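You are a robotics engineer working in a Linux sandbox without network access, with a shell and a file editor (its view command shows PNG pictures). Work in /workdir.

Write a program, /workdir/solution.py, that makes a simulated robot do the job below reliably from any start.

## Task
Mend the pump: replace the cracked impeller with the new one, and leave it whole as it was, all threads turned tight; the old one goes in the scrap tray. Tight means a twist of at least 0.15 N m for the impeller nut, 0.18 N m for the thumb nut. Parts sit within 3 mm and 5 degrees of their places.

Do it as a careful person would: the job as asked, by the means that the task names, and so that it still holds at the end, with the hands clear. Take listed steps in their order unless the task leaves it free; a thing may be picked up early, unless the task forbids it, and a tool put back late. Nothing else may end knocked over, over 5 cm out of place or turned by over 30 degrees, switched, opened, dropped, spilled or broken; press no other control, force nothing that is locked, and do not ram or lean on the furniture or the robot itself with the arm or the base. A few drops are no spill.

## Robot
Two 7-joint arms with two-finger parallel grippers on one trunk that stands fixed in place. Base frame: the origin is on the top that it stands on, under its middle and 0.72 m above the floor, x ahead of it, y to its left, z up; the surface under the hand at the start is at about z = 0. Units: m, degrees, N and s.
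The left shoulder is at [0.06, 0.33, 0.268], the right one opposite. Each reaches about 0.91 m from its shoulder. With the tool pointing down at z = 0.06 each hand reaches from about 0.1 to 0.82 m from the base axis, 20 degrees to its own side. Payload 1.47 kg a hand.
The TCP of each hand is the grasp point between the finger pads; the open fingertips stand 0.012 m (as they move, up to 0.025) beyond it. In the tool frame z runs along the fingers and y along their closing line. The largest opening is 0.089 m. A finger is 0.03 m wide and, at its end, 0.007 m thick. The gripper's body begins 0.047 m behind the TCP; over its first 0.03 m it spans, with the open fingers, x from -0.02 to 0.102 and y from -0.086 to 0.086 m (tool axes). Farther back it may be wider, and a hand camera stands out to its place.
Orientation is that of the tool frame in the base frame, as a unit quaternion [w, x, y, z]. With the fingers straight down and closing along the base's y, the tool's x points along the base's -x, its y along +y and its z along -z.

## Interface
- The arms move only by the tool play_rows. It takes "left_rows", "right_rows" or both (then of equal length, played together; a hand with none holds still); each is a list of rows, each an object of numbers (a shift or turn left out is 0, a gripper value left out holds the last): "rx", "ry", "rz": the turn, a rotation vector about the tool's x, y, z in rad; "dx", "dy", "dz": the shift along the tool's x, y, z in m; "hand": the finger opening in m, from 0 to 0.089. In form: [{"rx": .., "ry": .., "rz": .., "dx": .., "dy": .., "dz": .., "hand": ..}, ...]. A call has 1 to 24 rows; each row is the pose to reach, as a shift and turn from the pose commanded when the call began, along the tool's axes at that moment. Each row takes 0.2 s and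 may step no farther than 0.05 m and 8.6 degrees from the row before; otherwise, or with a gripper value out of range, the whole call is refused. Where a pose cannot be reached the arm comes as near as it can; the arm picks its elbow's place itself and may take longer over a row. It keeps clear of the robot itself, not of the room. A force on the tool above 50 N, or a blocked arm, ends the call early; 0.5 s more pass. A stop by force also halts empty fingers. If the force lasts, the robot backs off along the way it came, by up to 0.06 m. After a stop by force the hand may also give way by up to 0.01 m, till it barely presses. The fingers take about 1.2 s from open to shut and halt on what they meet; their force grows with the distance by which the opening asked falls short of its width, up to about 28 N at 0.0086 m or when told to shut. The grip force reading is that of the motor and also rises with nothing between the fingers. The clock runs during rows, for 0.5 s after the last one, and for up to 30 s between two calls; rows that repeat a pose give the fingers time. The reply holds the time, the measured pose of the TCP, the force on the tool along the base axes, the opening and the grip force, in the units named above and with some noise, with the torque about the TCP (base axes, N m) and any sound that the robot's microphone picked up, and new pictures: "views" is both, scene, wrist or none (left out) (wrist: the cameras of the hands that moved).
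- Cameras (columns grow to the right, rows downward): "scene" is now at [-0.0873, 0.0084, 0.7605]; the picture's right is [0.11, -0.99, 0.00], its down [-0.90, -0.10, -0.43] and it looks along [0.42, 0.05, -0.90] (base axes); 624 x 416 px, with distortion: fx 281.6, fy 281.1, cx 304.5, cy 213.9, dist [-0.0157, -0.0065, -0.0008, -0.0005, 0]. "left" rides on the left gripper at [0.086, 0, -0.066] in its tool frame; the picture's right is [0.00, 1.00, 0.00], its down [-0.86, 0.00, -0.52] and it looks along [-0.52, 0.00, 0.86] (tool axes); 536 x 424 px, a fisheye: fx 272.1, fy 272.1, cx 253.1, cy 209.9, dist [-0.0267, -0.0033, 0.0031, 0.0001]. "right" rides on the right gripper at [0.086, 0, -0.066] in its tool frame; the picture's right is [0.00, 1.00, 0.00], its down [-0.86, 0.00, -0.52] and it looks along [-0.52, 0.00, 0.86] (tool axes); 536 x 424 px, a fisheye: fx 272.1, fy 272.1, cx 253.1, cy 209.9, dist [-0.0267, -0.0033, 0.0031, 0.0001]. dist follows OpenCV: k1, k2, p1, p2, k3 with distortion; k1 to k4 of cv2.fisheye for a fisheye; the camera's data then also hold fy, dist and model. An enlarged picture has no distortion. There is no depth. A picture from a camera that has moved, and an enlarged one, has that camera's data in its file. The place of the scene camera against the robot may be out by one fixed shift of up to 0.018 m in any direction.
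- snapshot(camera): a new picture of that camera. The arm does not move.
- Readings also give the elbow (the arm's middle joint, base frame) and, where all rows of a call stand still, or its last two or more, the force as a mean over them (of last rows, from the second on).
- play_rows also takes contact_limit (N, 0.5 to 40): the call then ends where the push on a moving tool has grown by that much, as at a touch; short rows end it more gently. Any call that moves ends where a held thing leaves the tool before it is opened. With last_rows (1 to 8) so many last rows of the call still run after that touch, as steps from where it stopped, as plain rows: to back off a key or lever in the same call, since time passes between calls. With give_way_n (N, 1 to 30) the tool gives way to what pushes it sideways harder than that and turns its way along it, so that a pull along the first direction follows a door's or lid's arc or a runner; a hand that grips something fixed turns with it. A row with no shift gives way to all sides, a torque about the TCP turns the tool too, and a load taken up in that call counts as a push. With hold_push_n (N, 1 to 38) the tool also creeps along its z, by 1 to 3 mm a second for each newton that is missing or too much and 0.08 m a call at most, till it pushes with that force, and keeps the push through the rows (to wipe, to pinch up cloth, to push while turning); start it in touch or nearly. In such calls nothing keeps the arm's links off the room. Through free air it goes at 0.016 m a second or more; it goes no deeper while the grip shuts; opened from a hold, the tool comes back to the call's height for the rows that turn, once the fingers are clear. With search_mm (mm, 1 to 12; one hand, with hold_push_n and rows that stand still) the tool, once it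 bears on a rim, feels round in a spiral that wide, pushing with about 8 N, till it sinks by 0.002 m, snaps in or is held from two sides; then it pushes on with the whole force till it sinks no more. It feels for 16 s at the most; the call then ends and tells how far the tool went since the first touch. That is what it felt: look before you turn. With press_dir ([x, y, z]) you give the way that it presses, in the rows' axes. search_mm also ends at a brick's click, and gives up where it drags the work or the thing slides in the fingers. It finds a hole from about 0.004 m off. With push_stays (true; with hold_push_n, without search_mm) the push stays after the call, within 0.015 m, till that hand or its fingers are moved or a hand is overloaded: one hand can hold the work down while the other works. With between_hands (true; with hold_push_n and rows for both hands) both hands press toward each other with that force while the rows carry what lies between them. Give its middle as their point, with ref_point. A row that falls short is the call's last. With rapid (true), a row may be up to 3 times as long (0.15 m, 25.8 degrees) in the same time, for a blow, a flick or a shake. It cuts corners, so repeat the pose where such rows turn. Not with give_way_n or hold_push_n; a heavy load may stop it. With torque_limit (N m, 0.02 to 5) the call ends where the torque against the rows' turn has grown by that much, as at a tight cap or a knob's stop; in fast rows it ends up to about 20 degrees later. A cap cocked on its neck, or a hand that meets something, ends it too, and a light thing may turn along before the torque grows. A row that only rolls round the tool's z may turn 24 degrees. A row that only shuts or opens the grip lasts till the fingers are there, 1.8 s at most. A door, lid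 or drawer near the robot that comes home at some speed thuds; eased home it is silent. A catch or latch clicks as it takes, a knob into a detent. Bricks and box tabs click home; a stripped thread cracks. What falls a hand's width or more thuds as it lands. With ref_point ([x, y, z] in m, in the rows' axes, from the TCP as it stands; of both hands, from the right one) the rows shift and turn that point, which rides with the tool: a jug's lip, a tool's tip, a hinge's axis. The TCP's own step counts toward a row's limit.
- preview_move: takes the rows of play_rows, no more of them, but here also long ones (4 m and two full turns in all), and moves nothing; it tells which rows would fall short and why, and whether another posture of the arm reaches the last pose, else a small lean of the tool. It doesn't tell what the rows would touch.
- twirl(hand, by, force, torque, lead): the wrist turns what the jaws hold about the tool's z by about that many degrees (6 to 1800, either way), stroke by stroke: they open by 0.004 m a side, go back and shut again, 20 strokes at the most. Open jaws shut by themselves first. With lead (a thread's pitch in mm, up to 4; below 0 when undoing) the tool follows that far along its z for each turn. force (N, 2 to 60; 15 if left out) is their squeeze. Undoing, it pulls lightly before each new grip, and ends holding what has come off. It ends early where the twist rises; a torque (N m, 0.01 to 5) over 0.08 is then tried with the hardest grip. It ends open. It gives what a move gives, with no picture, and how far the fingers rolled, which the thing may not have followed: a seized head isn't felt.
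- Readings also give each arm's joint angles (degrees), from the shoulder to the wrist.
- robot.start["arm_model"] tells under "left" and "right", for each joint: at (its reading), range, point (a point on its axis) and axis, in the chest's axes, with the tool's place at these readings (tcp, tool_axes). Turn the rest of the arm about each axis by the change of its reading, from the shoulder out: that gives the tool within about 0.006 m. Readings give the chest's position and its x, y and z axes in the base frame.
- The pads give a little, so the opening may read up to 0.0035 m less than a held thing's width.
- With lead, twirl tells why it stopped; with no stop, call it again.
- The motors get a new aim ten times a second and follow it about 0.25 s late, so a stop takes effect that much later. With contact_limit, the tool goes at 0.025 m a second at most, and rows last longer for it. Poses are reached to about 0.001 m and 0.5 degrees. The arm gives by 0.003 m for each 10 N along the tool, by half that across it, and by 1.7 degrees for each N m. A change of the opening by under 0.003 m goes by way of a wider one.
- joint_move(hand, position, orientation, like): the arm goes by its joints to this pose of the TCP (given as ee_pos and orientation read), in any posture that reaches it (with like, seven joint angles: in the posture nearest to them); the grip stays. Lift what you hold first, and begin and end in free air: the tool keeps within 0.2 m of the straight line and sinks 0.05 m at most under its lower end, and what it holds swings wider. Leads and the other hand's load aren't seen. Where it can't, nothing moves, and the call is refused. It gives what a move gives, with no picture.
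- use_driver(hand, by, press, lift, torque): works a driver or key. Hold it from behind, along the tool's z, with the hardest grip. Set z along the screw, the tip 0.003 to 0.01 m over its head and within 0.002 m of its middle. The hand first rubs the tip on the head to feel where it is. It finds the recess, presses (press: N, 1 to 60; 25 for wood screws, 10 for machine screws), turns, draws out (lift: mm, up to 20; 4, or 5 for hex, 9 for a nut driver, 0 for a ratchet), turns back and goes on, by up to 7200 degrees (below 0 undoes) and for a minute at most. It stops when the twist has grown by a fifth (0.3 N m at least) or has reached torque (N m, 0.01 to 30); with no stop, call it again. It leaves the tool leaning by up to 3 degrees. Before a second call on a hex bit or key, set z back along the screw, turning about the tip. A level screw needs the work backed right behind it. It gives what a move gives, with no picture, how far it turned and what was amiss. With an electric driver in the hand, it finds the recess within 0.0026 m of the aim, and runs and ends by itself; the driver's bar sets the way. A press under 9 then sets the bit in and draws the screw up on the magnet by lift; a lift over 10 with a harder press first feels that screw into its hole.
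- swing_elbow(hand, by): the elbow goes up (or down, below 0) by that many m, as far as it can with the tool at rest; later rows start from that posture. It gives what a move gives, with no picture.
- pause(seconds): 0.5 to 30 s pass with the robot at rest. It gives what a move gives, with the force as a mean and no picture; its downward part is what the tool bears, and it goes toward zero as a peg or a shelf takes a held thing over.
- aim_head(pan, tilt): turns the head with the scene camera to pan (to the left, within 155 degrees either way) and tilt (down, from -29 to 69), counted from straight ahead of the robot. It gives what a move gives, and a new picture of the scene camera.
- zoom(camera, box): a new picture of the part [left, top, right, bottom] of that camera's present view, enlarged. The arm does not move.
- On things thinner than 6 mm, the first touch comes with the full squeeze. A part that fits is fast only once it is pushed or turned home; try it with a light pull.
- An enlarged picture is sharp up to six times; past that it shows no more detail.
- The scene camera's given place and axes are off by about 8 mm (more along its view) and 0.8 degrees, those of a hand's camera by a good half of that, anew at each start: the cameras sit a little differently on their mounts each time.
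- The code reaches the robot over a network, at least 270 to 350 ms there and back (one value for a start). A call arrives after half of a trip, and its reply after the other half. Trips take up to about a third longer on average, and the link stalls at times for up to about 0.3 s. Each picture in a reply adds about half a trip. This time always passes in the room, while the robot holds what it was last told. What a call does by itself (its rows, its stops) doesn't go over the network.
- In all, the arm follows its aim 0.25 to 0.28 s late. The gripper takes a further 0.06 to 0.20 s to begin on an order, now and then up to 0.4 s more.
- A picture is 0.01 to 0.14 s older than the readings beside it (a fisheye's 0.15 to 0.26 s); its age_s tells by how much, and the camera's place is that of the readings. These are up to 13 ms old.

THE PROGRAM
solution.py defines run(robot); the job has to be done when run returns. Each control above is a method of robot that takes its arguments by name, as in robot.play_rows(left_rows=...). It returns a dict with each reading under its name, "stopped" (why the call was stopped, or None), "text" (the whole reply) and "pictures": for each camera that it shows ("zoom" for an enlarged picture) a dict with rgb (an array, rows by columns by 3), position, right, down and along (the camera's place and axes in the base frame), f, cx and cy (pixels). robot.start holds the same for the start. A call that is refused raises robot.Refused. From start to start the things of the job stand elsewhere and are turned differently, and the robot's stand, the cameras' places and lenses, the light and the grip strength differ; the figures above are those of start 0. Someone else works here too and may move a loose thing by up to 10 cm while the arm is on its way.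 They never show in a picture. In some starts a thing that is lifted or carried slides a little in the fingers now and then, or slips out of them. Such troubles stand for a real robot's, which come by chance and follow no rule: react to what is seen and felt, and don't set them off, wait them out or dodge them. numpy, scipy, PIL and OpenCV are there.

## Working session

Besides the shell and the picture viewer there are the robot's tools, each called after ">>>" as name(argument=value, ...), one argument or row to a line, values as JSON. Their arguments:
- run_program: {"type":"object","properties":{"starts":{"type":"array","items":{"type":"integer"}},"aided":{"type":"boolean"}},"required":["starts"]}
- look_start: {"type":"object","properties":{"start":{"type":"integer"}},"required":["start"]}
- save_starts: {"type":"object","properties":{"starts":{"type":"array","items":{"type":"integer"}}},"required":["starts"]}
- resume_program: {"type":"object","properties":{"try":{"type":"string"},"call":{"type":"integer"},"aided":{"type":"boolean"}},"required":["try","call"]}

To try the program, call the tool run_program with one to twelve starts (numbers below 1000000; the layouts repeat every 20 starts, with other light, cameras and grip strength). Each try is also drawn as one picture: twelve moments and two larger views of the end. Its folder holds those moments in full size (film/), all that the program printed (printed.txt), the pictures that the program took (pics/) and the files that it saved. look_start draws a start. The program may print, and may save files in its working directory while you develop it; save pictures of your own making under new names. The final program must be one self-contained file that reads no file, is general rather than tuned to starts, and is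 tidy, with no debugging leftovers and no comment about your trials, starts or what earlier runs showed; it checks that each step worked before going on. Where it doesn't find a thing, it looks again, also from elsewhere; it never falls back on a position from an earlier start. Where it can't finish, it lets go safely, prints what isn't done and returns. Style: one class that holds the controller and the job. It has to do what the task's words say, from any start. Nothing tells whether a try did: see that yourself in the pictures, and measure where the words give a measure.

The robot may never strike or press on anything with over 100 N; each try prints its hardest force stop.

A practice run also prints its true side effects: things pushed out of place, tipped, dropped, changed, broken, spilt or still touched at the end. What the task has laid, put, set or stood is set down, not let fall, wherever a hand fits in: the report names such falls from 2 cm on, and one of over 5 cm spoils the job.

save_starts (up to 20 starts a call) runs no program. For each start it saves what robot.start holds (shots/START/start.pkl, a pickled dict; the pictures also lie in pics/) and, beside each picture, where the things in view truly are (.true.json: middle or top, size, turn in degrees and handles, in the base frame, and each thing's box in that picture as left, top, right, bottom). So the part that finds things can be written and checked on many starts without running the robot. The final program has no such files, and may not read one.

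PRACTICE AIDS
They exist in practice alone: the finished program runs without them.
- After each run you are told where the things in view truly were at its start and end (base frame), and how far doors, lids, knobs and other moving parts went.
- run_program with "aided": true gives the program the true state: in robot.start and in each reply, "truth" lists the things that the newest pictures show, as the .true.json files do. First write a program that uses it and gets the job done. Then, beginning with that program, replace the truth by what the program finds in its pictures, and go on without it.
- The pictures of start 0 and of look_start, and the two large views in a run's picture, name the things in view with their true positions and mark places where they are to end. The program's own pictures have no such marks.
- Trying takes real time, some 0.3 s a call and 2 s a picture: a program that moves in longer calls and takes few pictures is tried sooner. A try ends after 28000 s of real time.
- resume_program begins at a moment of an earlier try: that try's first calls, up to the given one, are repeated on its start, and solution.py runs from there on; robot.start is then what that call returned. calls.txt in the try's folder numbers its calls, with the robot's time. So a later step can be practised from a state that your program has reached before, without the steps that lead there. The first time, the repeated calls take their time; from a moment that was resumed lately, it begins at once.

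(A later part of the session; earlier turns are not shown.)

```bash
cd /workdir && sed -n 1,420p src/d_class.py
```

```text
def link_angles(reach, z):
    """Leans of upper arm and forearm from the upright that put the tool, pointing down, there."""
    wrist = np.array([z + WRIST_ABOVE - SHOULDER_Z, reach - WRIST_BEHIND])
    span = np.linalg.norm(wrist)
    cosines = (span**2 + LINKS**2 - LINKS[::-1]**2) / (2 * span * LINKS)
    return heading_of(wrist) + np.degrees(np.arccos(np.clip(cosines, -1, 1))) * [-1, 1]


def tool_frame(yaw, tilt=0):
    """Tool axes with the fingers down and the camera's side toward the heading yaw, then tilted so that it rises."""
    return turned([0, 0, yaw]) * [1, -1, -1] @ turned([0, tilt, 0])


def straightened(pose, tilt):
    """The pose (x, y, z, yaw) of a hand that leans away, once it has swung its fingers in under its body."""
    return pose + np.array([*(0.13 * unit(max(-tilt, 0))[1] * unit(pose[3])), 0, 0])


def largest(mask):
    """The largest connected part of a mask."""
    labels = cv2.connectedComponents(mask)[1]
    return mask * (labels == 1 + np.bincount(labels.ravel(), minlength=2)[1:].argmax())


def depth_inside(mask):
    """How far each cell of the map is from the nearest one outside the mask."""
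    return cv2.distanceTransform(mask.astype(np.uint8), cv2.DIST_L2, 5) * CELL


def cells(x, y):
    """Indices of the map's cells at those places."""
    return tuple(np.clip(np.rint((value - origin) / CELL).astype(int), 0, size - 1)
                 for value, origin, size in zip((x, y), GRID[0, 0], GRID.shape))


def unseen_heights(unseen, seen, pump):
    """How tall the unseen cells of the bench may be. A long straight front beside the pump is the leaning leaflet."""
    labels = cv2.connectedComponents(cv2.morphologyEx(unseen, cv2.MORPH_OPEN, disc(3)))[1]
    wide = cv2.morphologyEx(unseen, cv2.MORPH_OPEN, disc(10)) * labels
    tall = cv2.dilate(np.isin(labels, wide[wide > 0]).astype(np.uint8), disc(4)) * unseen
    heights = np.where(tall, TALL, LOW)
    places, across = GRID[..., :2], unit(pump[3] + 90)
    nearer = places - 0.01 * np.sign((places - pump[:2]) @ across)[..., None] * across
    front = places[tall * seen[cells(*np.moveaxis(nearer, -1, 0))] > 0]
    headings = pump[3] + np.r_[60:121, 240:301]
    depths = (front - pump[:2]) @ unit(headings)
    lines = np.abs(depths.T - np.arange(0.04, 0.5, CELL)[:, None, None]) < 0.008
    line = np.unravel_index(lines.sum(-1).argmax(), lines.shape[:2])
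    if lines[line].sum() > 90:
        local = (places - front[lines[line]].mean(0)) @ unit(headings[line[1]] + np.array([0, 90]))
        leaflet = (tall > 0) & (local[..., 0] > -0.02) & (np.abs(local[..., 1]) < 0.3)
        heights[leaflet] = (0.025 * np.ceil(local[leaflet, 0] / 0.012) + 0.055).clip(0.055, TALL)
    return heights


def new_part(name, shape, colour, seat_z, **more):
    return SimpleNamespace(name=name, shape=shape, colour=colour, seat=np.array([0, 0, seat_z, 0.0]), pose=None,
                           where="pump", askew=False, **SHAPES[shape], **more)


class PumpRepair:
    """Takes the pump apart, swaps its impeller and builds it up again.

    A step that does not work raises RuntimeError, or LookupError where the arm has no way to go. Each part's
    `where` (pump, loose, hand, bench, unsure or lost) lets the step be taken up again from the state that it left.
    """

    def __init__(self, robot):
        self.robot = robot
        self.reading = dict(robot.start)
        self.hand = self.worker = self.helper = None
        self.raised = set()
        self.aim, self.yaw, self.tilt = np.zeros(3), 0.0, 0.0
        self.mounts = {}
        self.views, self.bad_spots = [], []
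        self.bare = np.zeros(GRID.shape[:2], bool)
        self.heights = self.levels = self.room = self.elbow_room = None
        self.thumb_nuts = [new_part(f"{side} thumb nut", "thumb nut", "brass", 0.14, pitch=0.00125, twist=0.26)
                           for side in ("near", "far")]
        self.guard = new_part("guard", "guard", "blue", PUMP_TOP)
        self.cap_nut = new_part("impeller nut", "cap nut", "red", 0.11, pitch=0.001, twist=0.22)
        self.old = new_part("cracked impeller", "impeller", "tan", 0.08)
        self.new = new_part("new impeller", "impeller", "white", 0.08)
        self.tray = new_part("scrap tray", "tray", "orange", 0)
        self.new.where = self.tray.where = "lost"
        self.things = [*self.thumb_nuts, self.guard, self.cap_nut, self.old, self.new, self.tray]

    # The job

    def run(self):
        steps = [("find the pump", self.survey, ()), ("measure the pump", self.calibrate, ()),
                 ("find the new impeller", self.visit, (self.new,))]
        steps += [(f"take off the {part.name}", self.remove, (part,))
                  for part in (*self.thumb_nuts, self.guard, self.cap_nut)]
        steps += [("see how the shaft is turned", self.sight_shaft, ()),
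                  ("put the cracked impeller in the scrap tray", self.scrap, ())]
        steps += [(f"fit the {part.name}", self.install, (part,))
                  for part in (self.new, self.cap_nut, self.guard, *self.thumb_nuts)]
        while steps and self.attempt(*steps[0]):
            steps.pop(0)
        if not self.attempt("bring the hands clear", self.stand_clear, ()):
            steps.append(("bring the hands clear",))
        print("Not done: " + "; ".join(step[0] for step in steps) if steps else "The pump is mended.")

    def attempt(self, label, step, arguments):
        for _ in range(TRIES):
            try:
                self.back_off()
                step(*arguments)
                print(f"Done: {label}")
                return True
            except (RuntimeError, LookupError) as trouble:
                print(f"Trouble in '{label}': {trouble}")
        return False

    def remove(self, part):
        if part.where == "pump":
            self.over_seat(part, self.worker)
            self.seen_in_place(part, 0.004, 10)
        if part.where in ("pump", "loose"):
            self.take_off(part, self.worker)
        if part.where == "hand":
            self.lay_down()
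        else:
            self.visit(part)

    def sight_shaft(self):
        """The shaft's six flats leave the blades two ways to point; the new ones are to point as the old ones do."""
        self.over_seat(self.old, self.worker)
        turn = self.seen_in_place(self.old, 0.004, 60)[3] - self.old.seat[3]
        self.new.seat[3] = self.old.pose[3] = self.old.seat[3] + 60 * np.rint(turn / 60)

    def install(self, part):
        self.pick_up(part, self.worker)
        if hasattr(part, "pitch"):
            self.screw_on(part)
        else:
            self.slide_on(part)
        self.back_off()
        self.seen_in_place(part, 0.002, 4.5)
        part.where, part.pose = "pump", part.seat.copy()

    def scrap(self):
        if self.held:
            self.lay_down()
        self.visit(self.tray)
        self.pick_up(self.old, self.hand)
        self.visit(self.tray)
        self.set_down(self.tray.pose[:2], TRAY_FLOOR)
        self.lift(0.05)
        pose = self.tray_pose()
        if pose is None or np.linalg.norm(pose[:2] - self.old.pose[:2]) > 0.03:
            raise RuntimeError("the cracked impeller is not seen in the tray")

    def stand_clear(self):
        if self.held:
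            self.lay_down()
        self.raise_arms()

    # Readings

    @property
    def held(self):
        return next((part for part in self.things if part.where == "hand"), None)

    @property
    def tcp(self):
        return np.array(self.reading[self.hand + "_ee_pos"])

    @property
    def gap(self):
        return self.reading[self.hand + "_finger_gap"]

    @property
    def force(self):
        return np.array(self.reading[self.hand + "_ft_force"])

    @property
    def base(self):
        return BASES[self.hand]

    def tool_axes(self):
        return Rotation.from_quat(np.roll(self.reading[self.hand + "_orientation"], -1)).as_matrix()

    def command(self, name, **arguments):
        try:
            reply = getattr(self.robot, name)(**arguments)
        except self.robot.Refused as refusal:
            raise LookupError(f"{name} was refused: {refusal}") from refusal
        self.reading.update(reply)
        return reply

    def note_stop(self):
        """After a move that ended early, take the measured pose for the commanded one."""
        x, y, _ = self.tool_axes().T
        self.aim, self.yaw = self.tcp, self.wrist_yaw(self.tcp, heading_of(y) + 90)
        if self.tilt:
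            self.tilt = np.degrees(np.arcsin(x[2]))

    def check_hold(self, stopped):
        part = self.held
        if part and "left the tool" in (stopped or ""):
            self.feel()
        if part and self.gap < SHUT:
            part.where, part.pose = "lost", np.array([*self.tcp[:2], 0, 0])
            raise RuntimeError(f"the {part.name} is no longer between the fingers")

    def feel(self):
        """The mean force on the hand at rest."""
        self.command("pause", seconds=0.5)
        return self.force

    # Small moves

    def move(self, shift=(0, 0, 0), turn=0, tilt=0, grip=None, pace=0.02, turn_pace=22, about=None, **limits):
        """Set the fingers, then shift the tool (base axes) and tilt it or turn it, about itself or about a place.

        Tells whether a limit ended the move.
        """
        rows = [] if grip is None else [{"hand": grip}]
        lever = np.zeros(3) if about is None else np.array([*(about - self.tcp[:2]), 0])
        count = int(np.ceil(max(np.linalg.norm(shift) / pace, abs(turn) / turn_pace, abs(tilt) / 6)))
        way = np.zeros(3)
        for share in np.linspace(0, 1, count + 1)[1:]:
            way = share * np.asarray(shift) + lever - turned([0, 0, share * turn]) @ lever
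            row = [*(way @ tool_frame(self.yaw, self.tilt)), *(share * np.radians([tilt, -turn]))]
            rows.append(dict(zip(("dx", "dy", "dz", "ry", "rz"), map(float, row))))
        if not rows:
            return False
        reply = self.command("play_rows", **{self.hand + "_rows": rows}, **limits)
        self.aim, self.yaw, self.tilt = self.aim + way, self.yaw + turn, self.tilt + tilt
        stopped = reply["stopped"] or ("the arm fell short of its aim" if "out of reach" in reply["text"] else None)
        if stopped and "contact_limit" in limits and "measured" not in stopped:
            self.aim[2] = self.tcp[2]
        elif stopped:
            self.note_stop()
        self.check_hold(stopped)
        if stopped and (not limits or not reply["stopped"] or "blocked" in stopped):
            raise RuntimeError(stopped)
        return bool(stopped)

    def lift(self, rise, **options):
        return self.move((0, 0, rise), **options)

    def lower(self, z, limit=5, pace=0.005):
        """Go down to z or to a touch; tells whether something was touched."""
        return self.lift(z - self.aim[2], pace=max(pace, abs(z - self.aim[2]) / 22), contact_limit=limit)

    def centre(self, place):
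        """Bring the TCP over the place by its readings."""
        for _ in range(3):
            miss = place - self.tcp[:2]
            if np.linalg.norm(miss) < 0.0008:
                break
            self.move([*(0.6 * miss), 0])

    def back_off(self, least=0):
        """Let go of what is still on the pump, rise clear of whatever is under the hand, and point the tool down."""
        if self.hand is None or self.hand in self.raised:
            return
        self.map_obstacles()
        z = max(self.aim[2] + least, 0.16 if self.tilt else 0)
        pose = straightened(np.array([*self.aim[:2], z - 0.012, self.yaw]), self.tilt)
        z = self.free_height(pose, 0) + 0.012
        self.lift(round(z - self.aim[2], 4), grip=OPEN if not self.held and self.gap < 0.037 else None, pace=0.018)
        self.move([*(pose[:2] - self.aim[:2]), 0], tilt=-self.tilt)

    # Long moves

    def wrist_yaw(self, place, yaw=None, period=360):
        """The like of yaw that is nearest to the middle of the wrist's range at that place."""
        outward = heading_of(place[:2] - self.base)
        return outward if yaw is None else outward + wrap(yaw - outward, period)

    def joint_move(self, hand, position, axes, joints):
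        mirror = -np.sign(BASES[hand][1])
        reply = self.command("joint_move", hand=hand, position=np.asarray(position).tolist(),
                             orientation=np.roll(Rotation.from_matrix(axes).as_quat(), 1).tolist(),
                             like=(joints * np.array([mirror, 1, mirror, 1, mirror, 1, mirror])).tolist())
        return reply["stopped"]

    def swing_to(self, pose):
        outward = self.wrist_yaw(pose)
        upper, fore = link_angles(np.linalg.norm(pose[:2] - self.base), pose[2]) - LINK_BENDS
        stopped = self.joint_move(self.hand, pose[:3], tool_frame(pose[3]),
                                  [outward, upper, 0, fore - upper, 0, 180 - fore, outward - pose[3]])
        self.raised.discard(self.hand)
        self.aim, self.yaw = np.array(pose[:3]), pose[3]
        if stopped:
            self.note_stop()
        self.check_hold(stopped)
        if stopped:
            raise RuntimeError(stopped)

    def ready_pose(self):
        inward = -50 * np.sign(self.base[1])
        return np.array([*(self.base + 0.38 * unit(inward)), 0.42, inward])

    def raise_arms(self):
        """Stand both arms upright, out of each other's way and of the head's view."""
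        if self.hand and self.hand not in self.raised:
            self.travel(self.ready_pose())
        for hand in sorted(set(BASES) - self.raised, key=lambda h: abs(self.reading[h + "_ee_pos"][1])):
            inward = -50 * np.sign(BASES[hand][1])
            stopped = self.joint_move(hand, [*(BASES[hand] + 0.28 * unit(inward)), 0.985],
                                      tool_frame(inward, 90), [inward, 0, 0, 10, 0, 80, 0])
            if stopped:
                raise RuntimeError(stopped)
            self.raised.add(hand)

    def use(self, hand):
        """Work with this arm from now on, with the other one raised."""
        if hand != self.hand:
            self.raise_arms()
            self.hand = hand
        if hand in self.raised:
            self.swing_to(self.ready_pose())

    def between(self, start, goal, shares):
        """Poses (x, y, z, yaw) at those shares of the way that the joints take from one pose to another."""
        ends = [[self.wrist_yaw(pose), *link_angles(np.linalg.norm(pose[:2] - self.base), pose[2]), pose[3]]
                for pose in (start, goal)]
        way = ends[0] + np.outer(shares, np.subtract(ends[1], ends[0]))
        up, out = unit(way[:, 1:3]) @ LINKS
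        places = self.base + ((out + WRIST_BEHIND) * unit(way[:, 0])).T
        return np.column_stack([places, up + SHOULDER_Z - WRIST_ABOVE, way[:, 3]])

    def travel(self, goal):
        """Go to a pose (x, y, z, yaw) by the lowest route that keeps clear of everything."""
        self.use(self.hand)
        self.map_obstacles()
        start, goal = np.array([*self.aim, self.yaw]), np.array(goal, float)
        routes = [[start, goal]]
        for height, shares, yaw in itertools.product(np.arange(min(start[2], goal[2]) + 0.01, 0.48, 0.02),
                                                     ((0.35, 0.65), (0, 0.65), (0.35, 1), (0, 1), (0, 0.5, 1)),
                                                     (None, start[3], goal[3])):
            stops = self.between(start, goal, shares)
            # A middle stop leads round the mast.
            stops[1:-1, 0] += 0.09
            stops[:, 2] = np.maximum(stops[:, 2], height)
            outward = np.array([self.wrist_yaw(stop) for stop in stops])
            stops[:, 3] = np.clip(stops[:, 3] if yaw is None else yaw, outward - WRIST_LIMIT, outward + WRIST_LIMIT)
            routes.append([start, *stops, goal])

        def room(route):
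            legs = [self.between(a, b, np.linspace(0, 1, 20)) for a, b in zip(route, route[1:])]
            return self.clearance(np.concatenate(legs)).min()

        rooms = np.minimum([room(route) for route in routes], 0.02)
        if rooms.max() < min(0, *self.clearance([start, goal])) - 0.003:
            raise LookupError("no clear way there is known")
        for stop in routes[np.argmax(rooms > rooms.max() - 0.004)][1:]:
            if np.abs(stop - [*self.aim, self.yaw]).max() > 1e-4:
                self.swing_to(stop)

    def travel_over(self, pose):
        """Go to the pose, or as little above it as there is room for; tells whether that was possible."""
        self.map_obstacles()
        reach = np.clip(np.linalg.norm(pose[:2] - self.base), *REACH)
        goal = np.array([*(self.base + reach * unit(self.wrist_yaw(pose))), *pose[2:]])
        goal[2] = self.free_height(goal, 0.008)
        if self.clearance(goal)[0] < 0.003:
            return False
        try:
            self.travel(goal)
        except LookupError:
            return False
        return True

    # The room for the hand

    def map_obstacles(self, target=None):
        """For each level of height, work out how far each cell is from anything taller.

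        A target is left out; and since the hand feels its way down to it, the pump is then drawn tightly.
        """
        heights = np.zeros(GRID.shape[:2])
        known = np.zeros_like(self.bare)

        def add(middle, heading, half, radius, top, explains=0.0, wall=1):
            local = np.abs((GRID[..., :2] - middle) @ turned([0, 0, heading])[:2, :2])
            distance = np.linalg.norm(np.maximum(local - half, 0), axis=-1) - radius
            inside = (distance <= 0) & (distance > -wall)
            heights[inside] = np.maximum(heights[inside], top)
            known[distance <= explains] = True

        for base in BASES.values():
            add(base, 0, 0, 0.07, 0.19, 0.08)
        add((0, 0), 0, 0, 0.05, 0.06, 0.03)
        add((-0.015, 0), 0, (0.08, 0.015), 0.008, 0.11, 0.03)
        if self.guard.pose is not None:
            pump = self.guard.seat[:2], self.guard.seat[3]
            add(*pump, (0.08, 0.06), 0.002, PUMP_TOP, 0.045)
            add(*pump, (0.09, 0), 0.012, 0.015)
            add(*pump, (0, 0.07), 0.012, 0.015)
            if target is None:
                add(*pump, (STUD_OFFSET, 0), 0.016, 0.16)
                add(*pump, 0, 0.046, 0.16)
            for nut in self.thumb_nuts:
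                add(nut.seat[:2], 0, 0, 0.009, 0.156)
        for thing in self.things:
            if thing.where in AT_REST and thing.pose is not None:
                hidden = thing.radius + (0.03 if thing is self.tray else 0.015)
                self.bare[np.linalg.norm(GRID[..., :2] - thing.pose[:2], axis=-1) < hidden] = True
                top = 0 if thing is target else thing.pose[2] + thing.height
                if thing is self.guard:
                    add(thing.pose[:2], 0, 0, 0.013, top)
                    top -= 0.019
                    add(thing.pose[:2], thing.pose[3], (STUD_OFFSET, 0), 0.016, top)
                add(thing.pose[:2], 0, 0, thing.radius, top, *((0.04, 0.025) if thing is self.tray else ()))
        known = largest(cv2.morphologyEx((known | self.bare).astype(np.uint8), cv2.MORPH_OPEN, disc(2)))
        corners = cv2.boxPoints(cv2.minAreaRect(cv2.findNonZero(known * self.bare)))
        bench = cv2.fillConvexPoly(np.zeros_like(known), np.rint(corners).astype(np.int32), 1)
        known = cv2.morphologyEx(known, cv2.MORPH_CLOSE, disc(2))
        unseen = known < bench
        heights[unseen] = unseen_heights(unseen.astype(np.uint8), known, self.guard.seat)[unseen]
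        heights[cv2.erode(bench, disc(4)) == 0] = WALL
        self.heights, self.levels = heights, np.unique(heights)
        self.room = np.array([depth_inside(heights <= level) for level in self.levels])
        self.elbow_room = depth_inside((heights < WALL) | NO_WALL)
```

```bash
cd /workdir && sed -n 420,790p src/d_class.py
```

```text
        self.elbow_room = depth_inside((heights < WALL) | NO_WALL)

    def clearance(self, poses, tilt=0, hand=None, opening=OPEN):
        """The sideways room left round the hand, its arm and its load at each pose (x, y, z, yaw)."""
        poses = np.atleast_2d(poses)
        up, back = unit(tilt)
        discs = HAND_DISCS + [(0, side * (opening / 2 + y), z, radius)
                              for side in (1, -1) for y, z, radius in FINGER_DISCS]
        if tilt > 0:
            discs += [(-way * back, y, z + way * up, radius) for way, y, z, radius in TILTED_DISCS]
        else:
            discs = [(x * up - z * back, y, z * up + (x + radius) * back, radius) for x, y, z, radius in discs]
        part = self.held
        if part and part.askew:
            discs += [(*(tool_frame(0, angle) @ part.middle - [0, 0, 1.1 * part.extent]), 1.1 * part.extent)
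                      for angle in (0, tilt)]
        elif part:
            discs.append((0, 0, -part.depth, part.radius))
            if part is self.guard:
                discs += [(*(side * STUD_OFFSET * unit(part.turn)), -0.035, 0.018) for side in (1, -1)]
        discs = np.array(discs)
        places, yaws = poses[:, :1] + 1j * poses[:, 1:2], np.exp(1j * np.radians(poses[:, 3:]))
        wrists, base = places - WRIST_ABOVE * back * yaws, complex(*BASES[hand or self.hand])
        outward = np.exp(1j * np.angle(wrists - base))
        spots = np.hstack([places + yaws * (discs[:, :2] @ [1, 1j]), wrists + outward * (ARM_DISCS[:, :2] @ [1, 1j])])
        discs = np.vstack([discs, ARM_DISCS - [0, 0, 0.21 * (1 - up), 0]])
        level = np.maximum(np.searchsorted(self.levels, poses[:, 2:3] + discs[:, 2] - 0.006) - 1, 0)
        rooms = self.room[(level, *cells(spots.real, spots.imag))] - discs[:, 3]
        # The arm keeps clear of the head's mast by itself.
        from_mast = np.abs(spots - spots.real.clip(-0.08, 0)) - 0.02 - discs[:, 3]
        # A folded arm's elbow stands out behind its base, or behind the hand if that is tilted.
        reach = np.abs(wrists - base)
        elbows = base - (0.26 * yaws * (reach < 0.31) if tilt > 0 else outward * np.maximum(0.41 - reach, 0))
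        from_walls = self.elbow_room[cells(elbows.real, elbows.imag)] - 0.085
        return np.hstack([rooms, from_mast[:, :-len(ARM_DISCS)], from_walls]).min(1)

    def free_height(self, pose, room):
        """The lowest height from the pose's upward at which the hand has that room, or else the most."""
        poses = pose + np.outer(np.arange(0, 0.25, 0.005), [0, 0, 1, 0])
        return poses[np.argmax(np.minimum(self.clearance(poses), room)), 2]

    def roomiest_yaw(self, place, z, yaws=None):
        """The yaw, of those given or of all, that leaves the hand most room at the place, and that room."""
        outward = self.wrist_yaw(place)
        turns = np.arange(-WRIST_RANGE, WRIST_RANGE + 1, 10) if yaws is None else wrap(np.subtract(yaws, outward))
        rooms = self.clearance([[*place[:2], z, outward + turn] for turn in turns]) - (np.abs(turns) > WRIST_LIMIT + 1)
        best = np.argmax(np.minimum(rooms, 0.04) - 5e-5 * np.abs(turns))
        return outward + turns[best], rooms[best]

    def turn_range(self, z):
        """The lowest and the highest yaw to which the hand can turn at the height z under its present place."""
        ends = []
        for way in (-1, 1):
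            turns = way * np.arange(10, WRIST_RANGE + 11 - way * (self.yaw - self.wrist_yaw(self.aim)), 10)
            rows = [{"dz": float(self.aim[2] - z), "rz": float(-np.radians(turn))} for turn in (0, *turns)]
            short = re.search(r"fall short: row (\d+)",
                              self.command("preview_move", **{self.hand + "_rows": rows[:24]})["text"])
            free = self.clearance([[*self.aim, self.yaw + turn] for turn in turns]) > 0.01
            count = min(int(short.group(1)) - 2 if short else 23, np.argmin([*free, False]))
            ends.append(self.yaw + way * 10 * max(count - 1, 0))
        if ends[1] - ends[0] < 60:
            raise RuntimeError("there is no room to turn the hand")
        return ends

    # Pictures

    def view_of(self, picture, camera):
        """A picture with its camera's place, corrected for how the camera really sits on its mount."""
        mount = self.mounts.get(camera, np.zeros(6))
        axes = np.column_stack([picture["right"], picture["down"], picture["along"]])
        return {"fy": picture["f"], **picture, "camera": camera, "axes": axes @ turned(mount[3:]),
                "position": picture["position"] + axes @ mount[:3] / 1000}

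    def wide_view(self, reply, camera):
        """A whole picture, with its tones counted from the bench's and with the arms that may block it."""
        view = self.view_of(reply["pictures"][camera], camera)
        tone = tones(view)
        near = (np.abs(GRID[..., :2] - [0.2, 0]) < [0.2, 0.24]).all(-1)
        bench = sample(tone, project(view, GRID[self.bare if self.bare.any() else near][::7]))
        bench = bench[bench[:, 0] > 3.8]
        view["tone"] = tone - (np.median(bench, 0) if len(bench) > 40 else np.float32([4.8, 0, 0]))
        view["arms"] = [([*base, z], 0.085) for base in BASES.values() for z in (0, 0.06, 0.12)]
        view["arms"] += [(ball, 0.13) for hand, base in BASES.items()
                         for ball in np.linspace([*base, SHOULDER_Z], self.reading[hand + "_elbow"], 4)]
        return view

    @staticmethod
    def unblocked(view, points):
        rays = points - view["position"]
        rays = rays / np.linalg.norm(rays, axis=-1, keepdims=True)
        balls = np.array([ball for ball, _ in view["arms"]]) - view["position"]
        radii = np.array([radius for _, radius in view["arms"]])
        return (rays @ balls.T < np.sqrt(np.maximum((balls**2).sum(1) - radii**2, 0))).all(-1)

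    def note_bench(self, view):
        """Mark the cells where the picture shows the bare bench; rim and leaflet stay as the head has seen them."""
        mask = coloured(cv2.GaussianBlur(view["tone"], (0, 0), 1), "bench").astype(np.uint8)
        seen = sample(cv2.morphologyEx(mask, cv2.MORPH_OPEN, disc(2)), project(view, GRID)) > 0
        if view["camera"] != "scene":
            steep = np.linalg.norm(GRID - view["position"], axis=-1) < 1.8 * view["position"][2]
            seen &= steep & ((self.heights < 0.06) | (self.heights == TALL))
        self.bare |= seen & self.unblocked(view, GRID)
        return view

    def head_views(self):
        self.raise_arms()
        for pan in (-50, 50, 0):
            yield self.wide_view(self.command("aim_head", pan=pan, tilt=62), "scene")

    def hand_view(self):
        return self.note_bench(self.wide_view(self.command("snapshot", camera=self.hand), self.hand))

    def views_from_above(self, place):
        hand = self.hand
        for turn in (-120, 0, 120):
            self.use(hand)
            if self.travel_over([*place, 0.42, self.wrist_yaw(place) + turn]):
                yield self.hand_view()

    def close_picture(self, middle, radius):
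        """An enlarged picture from the hand's camera of what lies round a point."""
        axes = self.tool_axes()
        right, down, along = CAMERA_AXES @ axes.T
        lens = self.robot.start["pictures"][self.hand]
        view = self.view_of({**lens, "position": self.tcp + axes @ CAMERA_PLACE,
                             "right": right, "down": down, "along": along}, self.hand)
        corners = project(view, middle + radius * np.vstack([view["axes"].T, -view["axes"].T]))
        size = np.array(lens["rgb"].shape[1::-1])
        half = np.clip(np.ptp(corners, axis=0).max() / 2, 30, size[1] / 2)
        centre = np.clip((corners.max(0) + corners.min(0)) / 2, half, size - half)
        box = np.rint([*(centre - half), *(centre + half)]).astype(int).tolist()
        return self.command("zoom", camera=self.hand, box=box)["pictures"]["zoom"]

    def trace(self, part, guess, reach, sweep=0):
        """Look closely for an upright part. Gives the picture, the pixel of its top and its fitted pose, or None."""
        top = np.array([0, 0, part.face])
        picture = self.close_picture(guess[:3] + 0.8 * top, part.extent + reach + 0.004)
        view = self.view_of(picture, self.hand)
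        pose, share = fit_outline(view, part.shape, guess, reach, sweep)
        sink, rise, lean = (part.sink, 0.007, 8) if self.hand in self.mounts else (0.025, 0.025, 12)
        if share < part.match or not -sink < pose[2] - guess[2] < rise or np.hypot(*pose[4:]) > lean:
            return None
        pose[:2] = placed(pose, np.array([0, 0, part.height / 2]))[:2]
        return picture, project(view, pose[:3] + top), pose

    def locate(self, part, guess, reach, sweep=0):
        """The pose (x, y, z, turn) of a part that stands upright at the guess's height, or None."""
        traced = self.trace(part, guess, reach, sweep)
        if traced is None:
            return None
        picture, pixel, pose = traced
        place = on_plane(self.view_of(picture, self.hand), pixel, guess[2] + part.face)
        return np.array([*place[:2], guess[2], pose[3]])

    def seen_in_place(self, part, shift, turn):
        """The part's pose, if the hand's camera shows it within that shift and turn of its place on the pump."""
        for _ in range(3):
            pose = self.locate(part, part.seat, 0.006, max(turn, 15))
            if (pose is not None and np.linalg.norm(pose[:2] - part.seat[:2]) < shift
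                    and abs(wrap(pose[3] - part.seat[3], part.period)) <= turn):
                return pose
            self.travel_over([*self.aim, self.yaw - np.copysign(25, self.yaw - self.wrist_yaw(self.aim))])
        raise RuntimeError(f"the {part.name} is not seen in its place on the pump")

    # Finding things

    def set_pump(self, studs):
        """Work out where each part belongs from the places of the near and the far stud."""
        for part in self.things[:-1]:
            part.seat[[0, 1, 3]] = *studs.mean(0), heading_of(studs[1] - studs[0])
        for nut, stud in zip(self.thumb_nuts, studs):
            nut.seat[:2] = stud
        for part in self.things:
            if part.where == "pump":
                part.pose = part.seat.copy()

    def survey(self):
        self.views = [self.note_bench(view) for view in self.head_views()]
        sights = [studs for studs in map(pump_in, self.views) if studs is not None]
        for hand in BASES:
            if not sights:
                self.use(hand)
                sights = [studs for studs in map(pump_in, self.views_from_above(self.ready_pose()[:2]))
                          if studs is not None]
        if not sights:
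            raise RuntimeError("no pump is seen")
        studs = sights[-1]
        self.helper, self.worker = sorted(BASES, key=lambda hand: np.linalg.norm(studs.mean(0) - BASES[hand]))
        self.set_pump(studs[np.argsort(np.linalg.norm(studs - BASES[self.worker], axis=1))])

    def calibrate(self):
        """From views of the thumb nuts from all sides, find the studs and how the hand's camera really sits."""
        self.use(self.worker)
        middle, line = self.guard.seat[:2].copy(), self.wrist_yaw(self.guard.seat, self.guard.seat[3], 180)
        studs = np.array([nut.seat[:2] for nut in self.thumb_nuts])
        sights = []
        for shift, z, turn in ((0, 0.32, 0), (0, 0.22, 90), (0.03, 0.21, 45), (-0.03, 0.21, -45), (0, 0.22, -90)):
            place = studs.mean(0) + shift * unit(line)
            self.map_obstacles()
            yaw, room = self.roomiest_yaw(place, z, line + turn + np.array([0, 15, 30]) * np.sign(turn))
            if room < 0.01:
                continue
            self.travel([*place, z, yaw])
            for k, nut in enumerate(self.thumb_nuts):
                reach = 0.016 if any(sight[0] == k for sight in sights) else 0.04
                traced = self.trace(nut, np.array([*studs[k], *nut.seat[2:]]), reach)
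                if traced:
                    sights.append((k, *traced[:2]))
                    studs[k] = on_plane(self.view_of(traced[0], self.hand), traced[1], STUD_NUT_TOP)[:2]

        def misses(unknown):
            self.mounts[self.hand] = unknown[:6]
            return np.concatenate([on_plane(self.view_of(picture, self.hand), pixel, STUD_NUT_TOP)[:2] * 1000
                                   - unknown[6:].reshape(2, 2)[k] for k, picture, pixel in sights])

        if len(sights) < 6:
            raise RuntimeError("the thumb nuts are not seen clearly")
        unknown = least_squares(lambda u: np.r_[2 * np.arcsinh(misses(u) / 0.3), u[:3] / 5, u[3:6] / 0.5],
                                np.r_[np.zeros(6), studs.ravel() * 1000]).x
        studs = unknown[6:].reshape(2, 2) / 1000
        if (np.percentile(np.abs(misses(unknown)), 80) > 0.6
                or abs(np.linalg.norm(studs[1] - studs[0]) - 2 * STUD_OFFSET) > 0.0015):
            del self.mounts[self.hand]
            raise RuntimeError("the views of the thumb nuts disagree")
        self.set_pump(studs)
        self.bare[:] = False
        for view in self.views:
            view["position"] = view["position"] + [*(studs.mean(0) - middle), 0]
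            self.note_bench(view)
        self.views = [*self.views_from_above(studs.mean(0)), *self.views]
        self.map_obstacles()
        for thing in (self.new, self.tray):
            seen = [patch for view in self.views for patch in self.candidates(view, thing)
                    if thing is self.tray or three_bladed(patch)]
            if seen:
                thing.where, thing.pose = "bench", np.array([*seen[0].place[:2], 0, 0])

    def candidates(self, view, thing):
        """Patches of the picture that may be the thing, on the bench or on the pump; the likeliest come first."""
        found = [patch for patch in patches(view, thing.colour, 0.6 * thing.height, thing.patch)
                 if patch.on_bench > 0.35]
        if thing is not self.tray:
            found = [patch for patch in found if self.heights[cells(*patch.place[:2])] < 0.2]
        if thing is not self.tray and thing.pose is not None:
            found += [patch for z, holder in ((0.11, self.guard.seat), (0.02, self.tray.pose)) if holder is not None
                      for patch in patches(view, thing.colour, z, thing.patch)
                      if np.linalg.norm(patch.place[:2] - holder[:2]) < 0.12]
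        # The thumb nuts and the cracked impeller are much of one colour.
        alike = self.thumb_nuts + [self.old] * (self.old.where != "pump")
        twins = [other for other in alike if thing in alike and other is not thing and other.where in AT_REST]
        found = [patch for patch in found if self.unblocked(view, patch.place) and all(
            np.linalg.norm(on_plane(view, patch.pixel, twin.pose[2] + 0.012)[:2] - twin.pose[:2]) > twin.extent
            for twin in twins)]
        return sorted(found, key=lambda patch: (
            thing is self.new and not three_bladed(patch),
            -patch.on_bench if thing.pose is None else np.linalg.norm(patch.place[:2] - thing.pose[:2])))

    def search_views(self):
        """Ever more pictures to look for a thing in: from where the hand is, from the head, then from all over."""
        if self.hand not in self.raised:
            hand, place = self.hand, self.aim[:2]
            yield self.hand_view()
            self.use(hand)
            yield from self.views_from_above(place)
        if not self.held:
            yield from list(self.head_views())[::-1]
            for hand, heading in itertools.product((self.worker, self.helper), (50, 80, 10, -40)):
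                self.use(hand)
                yield from self.views_from_above(self.base + 0.36 * unit(-heading * np.sign(self.base[1])))

    def hands_for(self, place, first, slack=0.0):
        """Work with each arm in turn that reaches the place, with empty fingers out of its camera's way."""
        for hand in [self.hand] if self.held else sorted(BASES, key=lambda other: other != first):
            if REACH[0] - slack < np.linalg.norm(place[:2] - BASES[hand]) < REACH[1]:
                self.use(hand)
                if not self.held and self.gap < WIDE - 0.005:
                    self.move(grip=WIDE)
                yield hand

    def tray_pose(self):
        seen = patches(self.hand_view(), "orange", 0.025, self.tray.patch)
        return np.array([*seen[0].place[:2], 0, 0]) if seen else None

    def hover(self, thing, hand):
        """Bring a hand, this one if it can, over the thing so that it could go down to it."""
        for _ in self.hands_for(thing.pose, hand):
            round_about = self.wrist_yaw(thing.pose) + np.arange(-WRIST_RANGE, WRIST_RANGE + 1, 10)
            square = thing.pose[3] + np.arange(0, 360, thing.grips) if thing.grips else None
            for yaws in (square, round_about, *np.array_split(round_about, 5)):
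                self.map_obstacles(thing)
                yaw, room = self.roomiest_yaw(thing.pose, thing.depth, yaws)
                # A hand with a load stands back, so that its camera sees past that.
                place = thing.pose[:2] - (0.035 if self.held else 0) * unit(yaw)
                if room > 0.015 * (yaws is square) and self.travel_over([*place, thing.depth + 0.06, yaw]):
                    return True
        return False

    def approach(self, thing, hand):
        """Stop over a thing and take its pose closely. Tells whether it stands upright about where it was thought to."""
        for _ in range(3):
            if thing.where != "bench" or not self.hover(thing, hand):
                break
            pose = self.tray_pose() if thing is self.tray else self.locate(thing, thing.pose, 0.025, thing.period // 2)
            if pose is None:
                break
            change, thing.pose = pose - thing.pose, pose
            if np.linalg.norm(change[:2]) < 0.012 and abs(wrap(change[3], thing.grips or 1)) < 12:
                return True
        if thing.where == "bench":
            thing.where = "unsure"
        return False

    def inspect(self, thing, place):
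        """From views on all sides of the place, find how a thing lies: its foot's middle and its axes, or None."""
        for _ in self.hands_for(place, self.worker, slack=0.05):
            looks, seen = 0, []
            for turn in (-140, -70, 0, 70, 140)[::1 if self.yaw < self.wrist_yaw(place) else -1]:
                yaw = self.wrist_yaw(place) + turn
                if not self.travel_over([*(place[:2] + 0.025 * unit(yaw)), place[2] + 0.07 + thing.extent, yaw]):
                    continue
                looks, view = looks + 1, self.hand_view()
                misses = [(np.linalg.norm(on_plane(view, patch.pixel, place[2]) - place), patch)
                          for patch in self.candidates(view, thing)]
                miss, patch = min(misses, key=lambda pair: pair[0], default=(1, None))
                seen += [patch] * int(miss < 0.08)
                if len(seen) > 1:
                    place = meeting_point([patch.view for patch in seen], [patch.pixel for patch in seen])
                    if not -0.02 < place[2] < 0.22:
                        return None
            if len(seen) > 1:
                foot, axes, score = fit_solid(seen, thing.shape, [self.floor_at(place), PUMP_TOP, thing.seat[2]],
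                                              0.005 if self.hand in self.mounts else 0.025)
                return (foot, axes) if score > 0.62 else None
            if looks > 2:
                break
        return None

    def floor_at(self, place):
        in_tray = self.tray.where == "bench" and np.linalg.norm(place[:2] - self.tray.pose[:2]) < 0.05
        return TRAY_FLOOR * in_tray

    def find(self, thing):
        """Search for a thing that is not where it was: its foot's middle and its axes."""
        tried = []
        for patch in (patch for view in self.search_views() for patch in self.candidates(view, thing)):
            if all(np.linalg.norm(patch.place - place) > 0.025 for place in tried):
                tried.append(patch.place)
                lie = self.inspect(thing, patch.place)
                if lie:
                    return lie
        raise RuntimeError(f"the {thing.name} is not found")

    def visit(self, thing, hand=None):
        """Find a thing wherever it is by now, have it stand upright on the bench, and stop over it."""
        for _ in range(5):
            if self.approach(thing, hand or self.worker):
                return
            foot, axes = self.find(thing)
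            thing.pose = np.array([*foot[:2], self.floor_at(foot), heading_of(axes[:, 0])])
            thing.where = "bench" if thing is self.tray or (axes[2, 2] > 0.9 and foot[2] < 0.015) else "unsure"
            if self.approach(thing, hand or self.worker):
                return
            if thing is not self.tray:
                self.rescue(thing, foot, axes)
        raise RuntimeError(f"the {thing.name} does not stand where a hand can get at it")

    # Handling parts

    def grasp(self, part):
        """Go down round the upright part and shut the fingers on it."""
        part.askew = False
```

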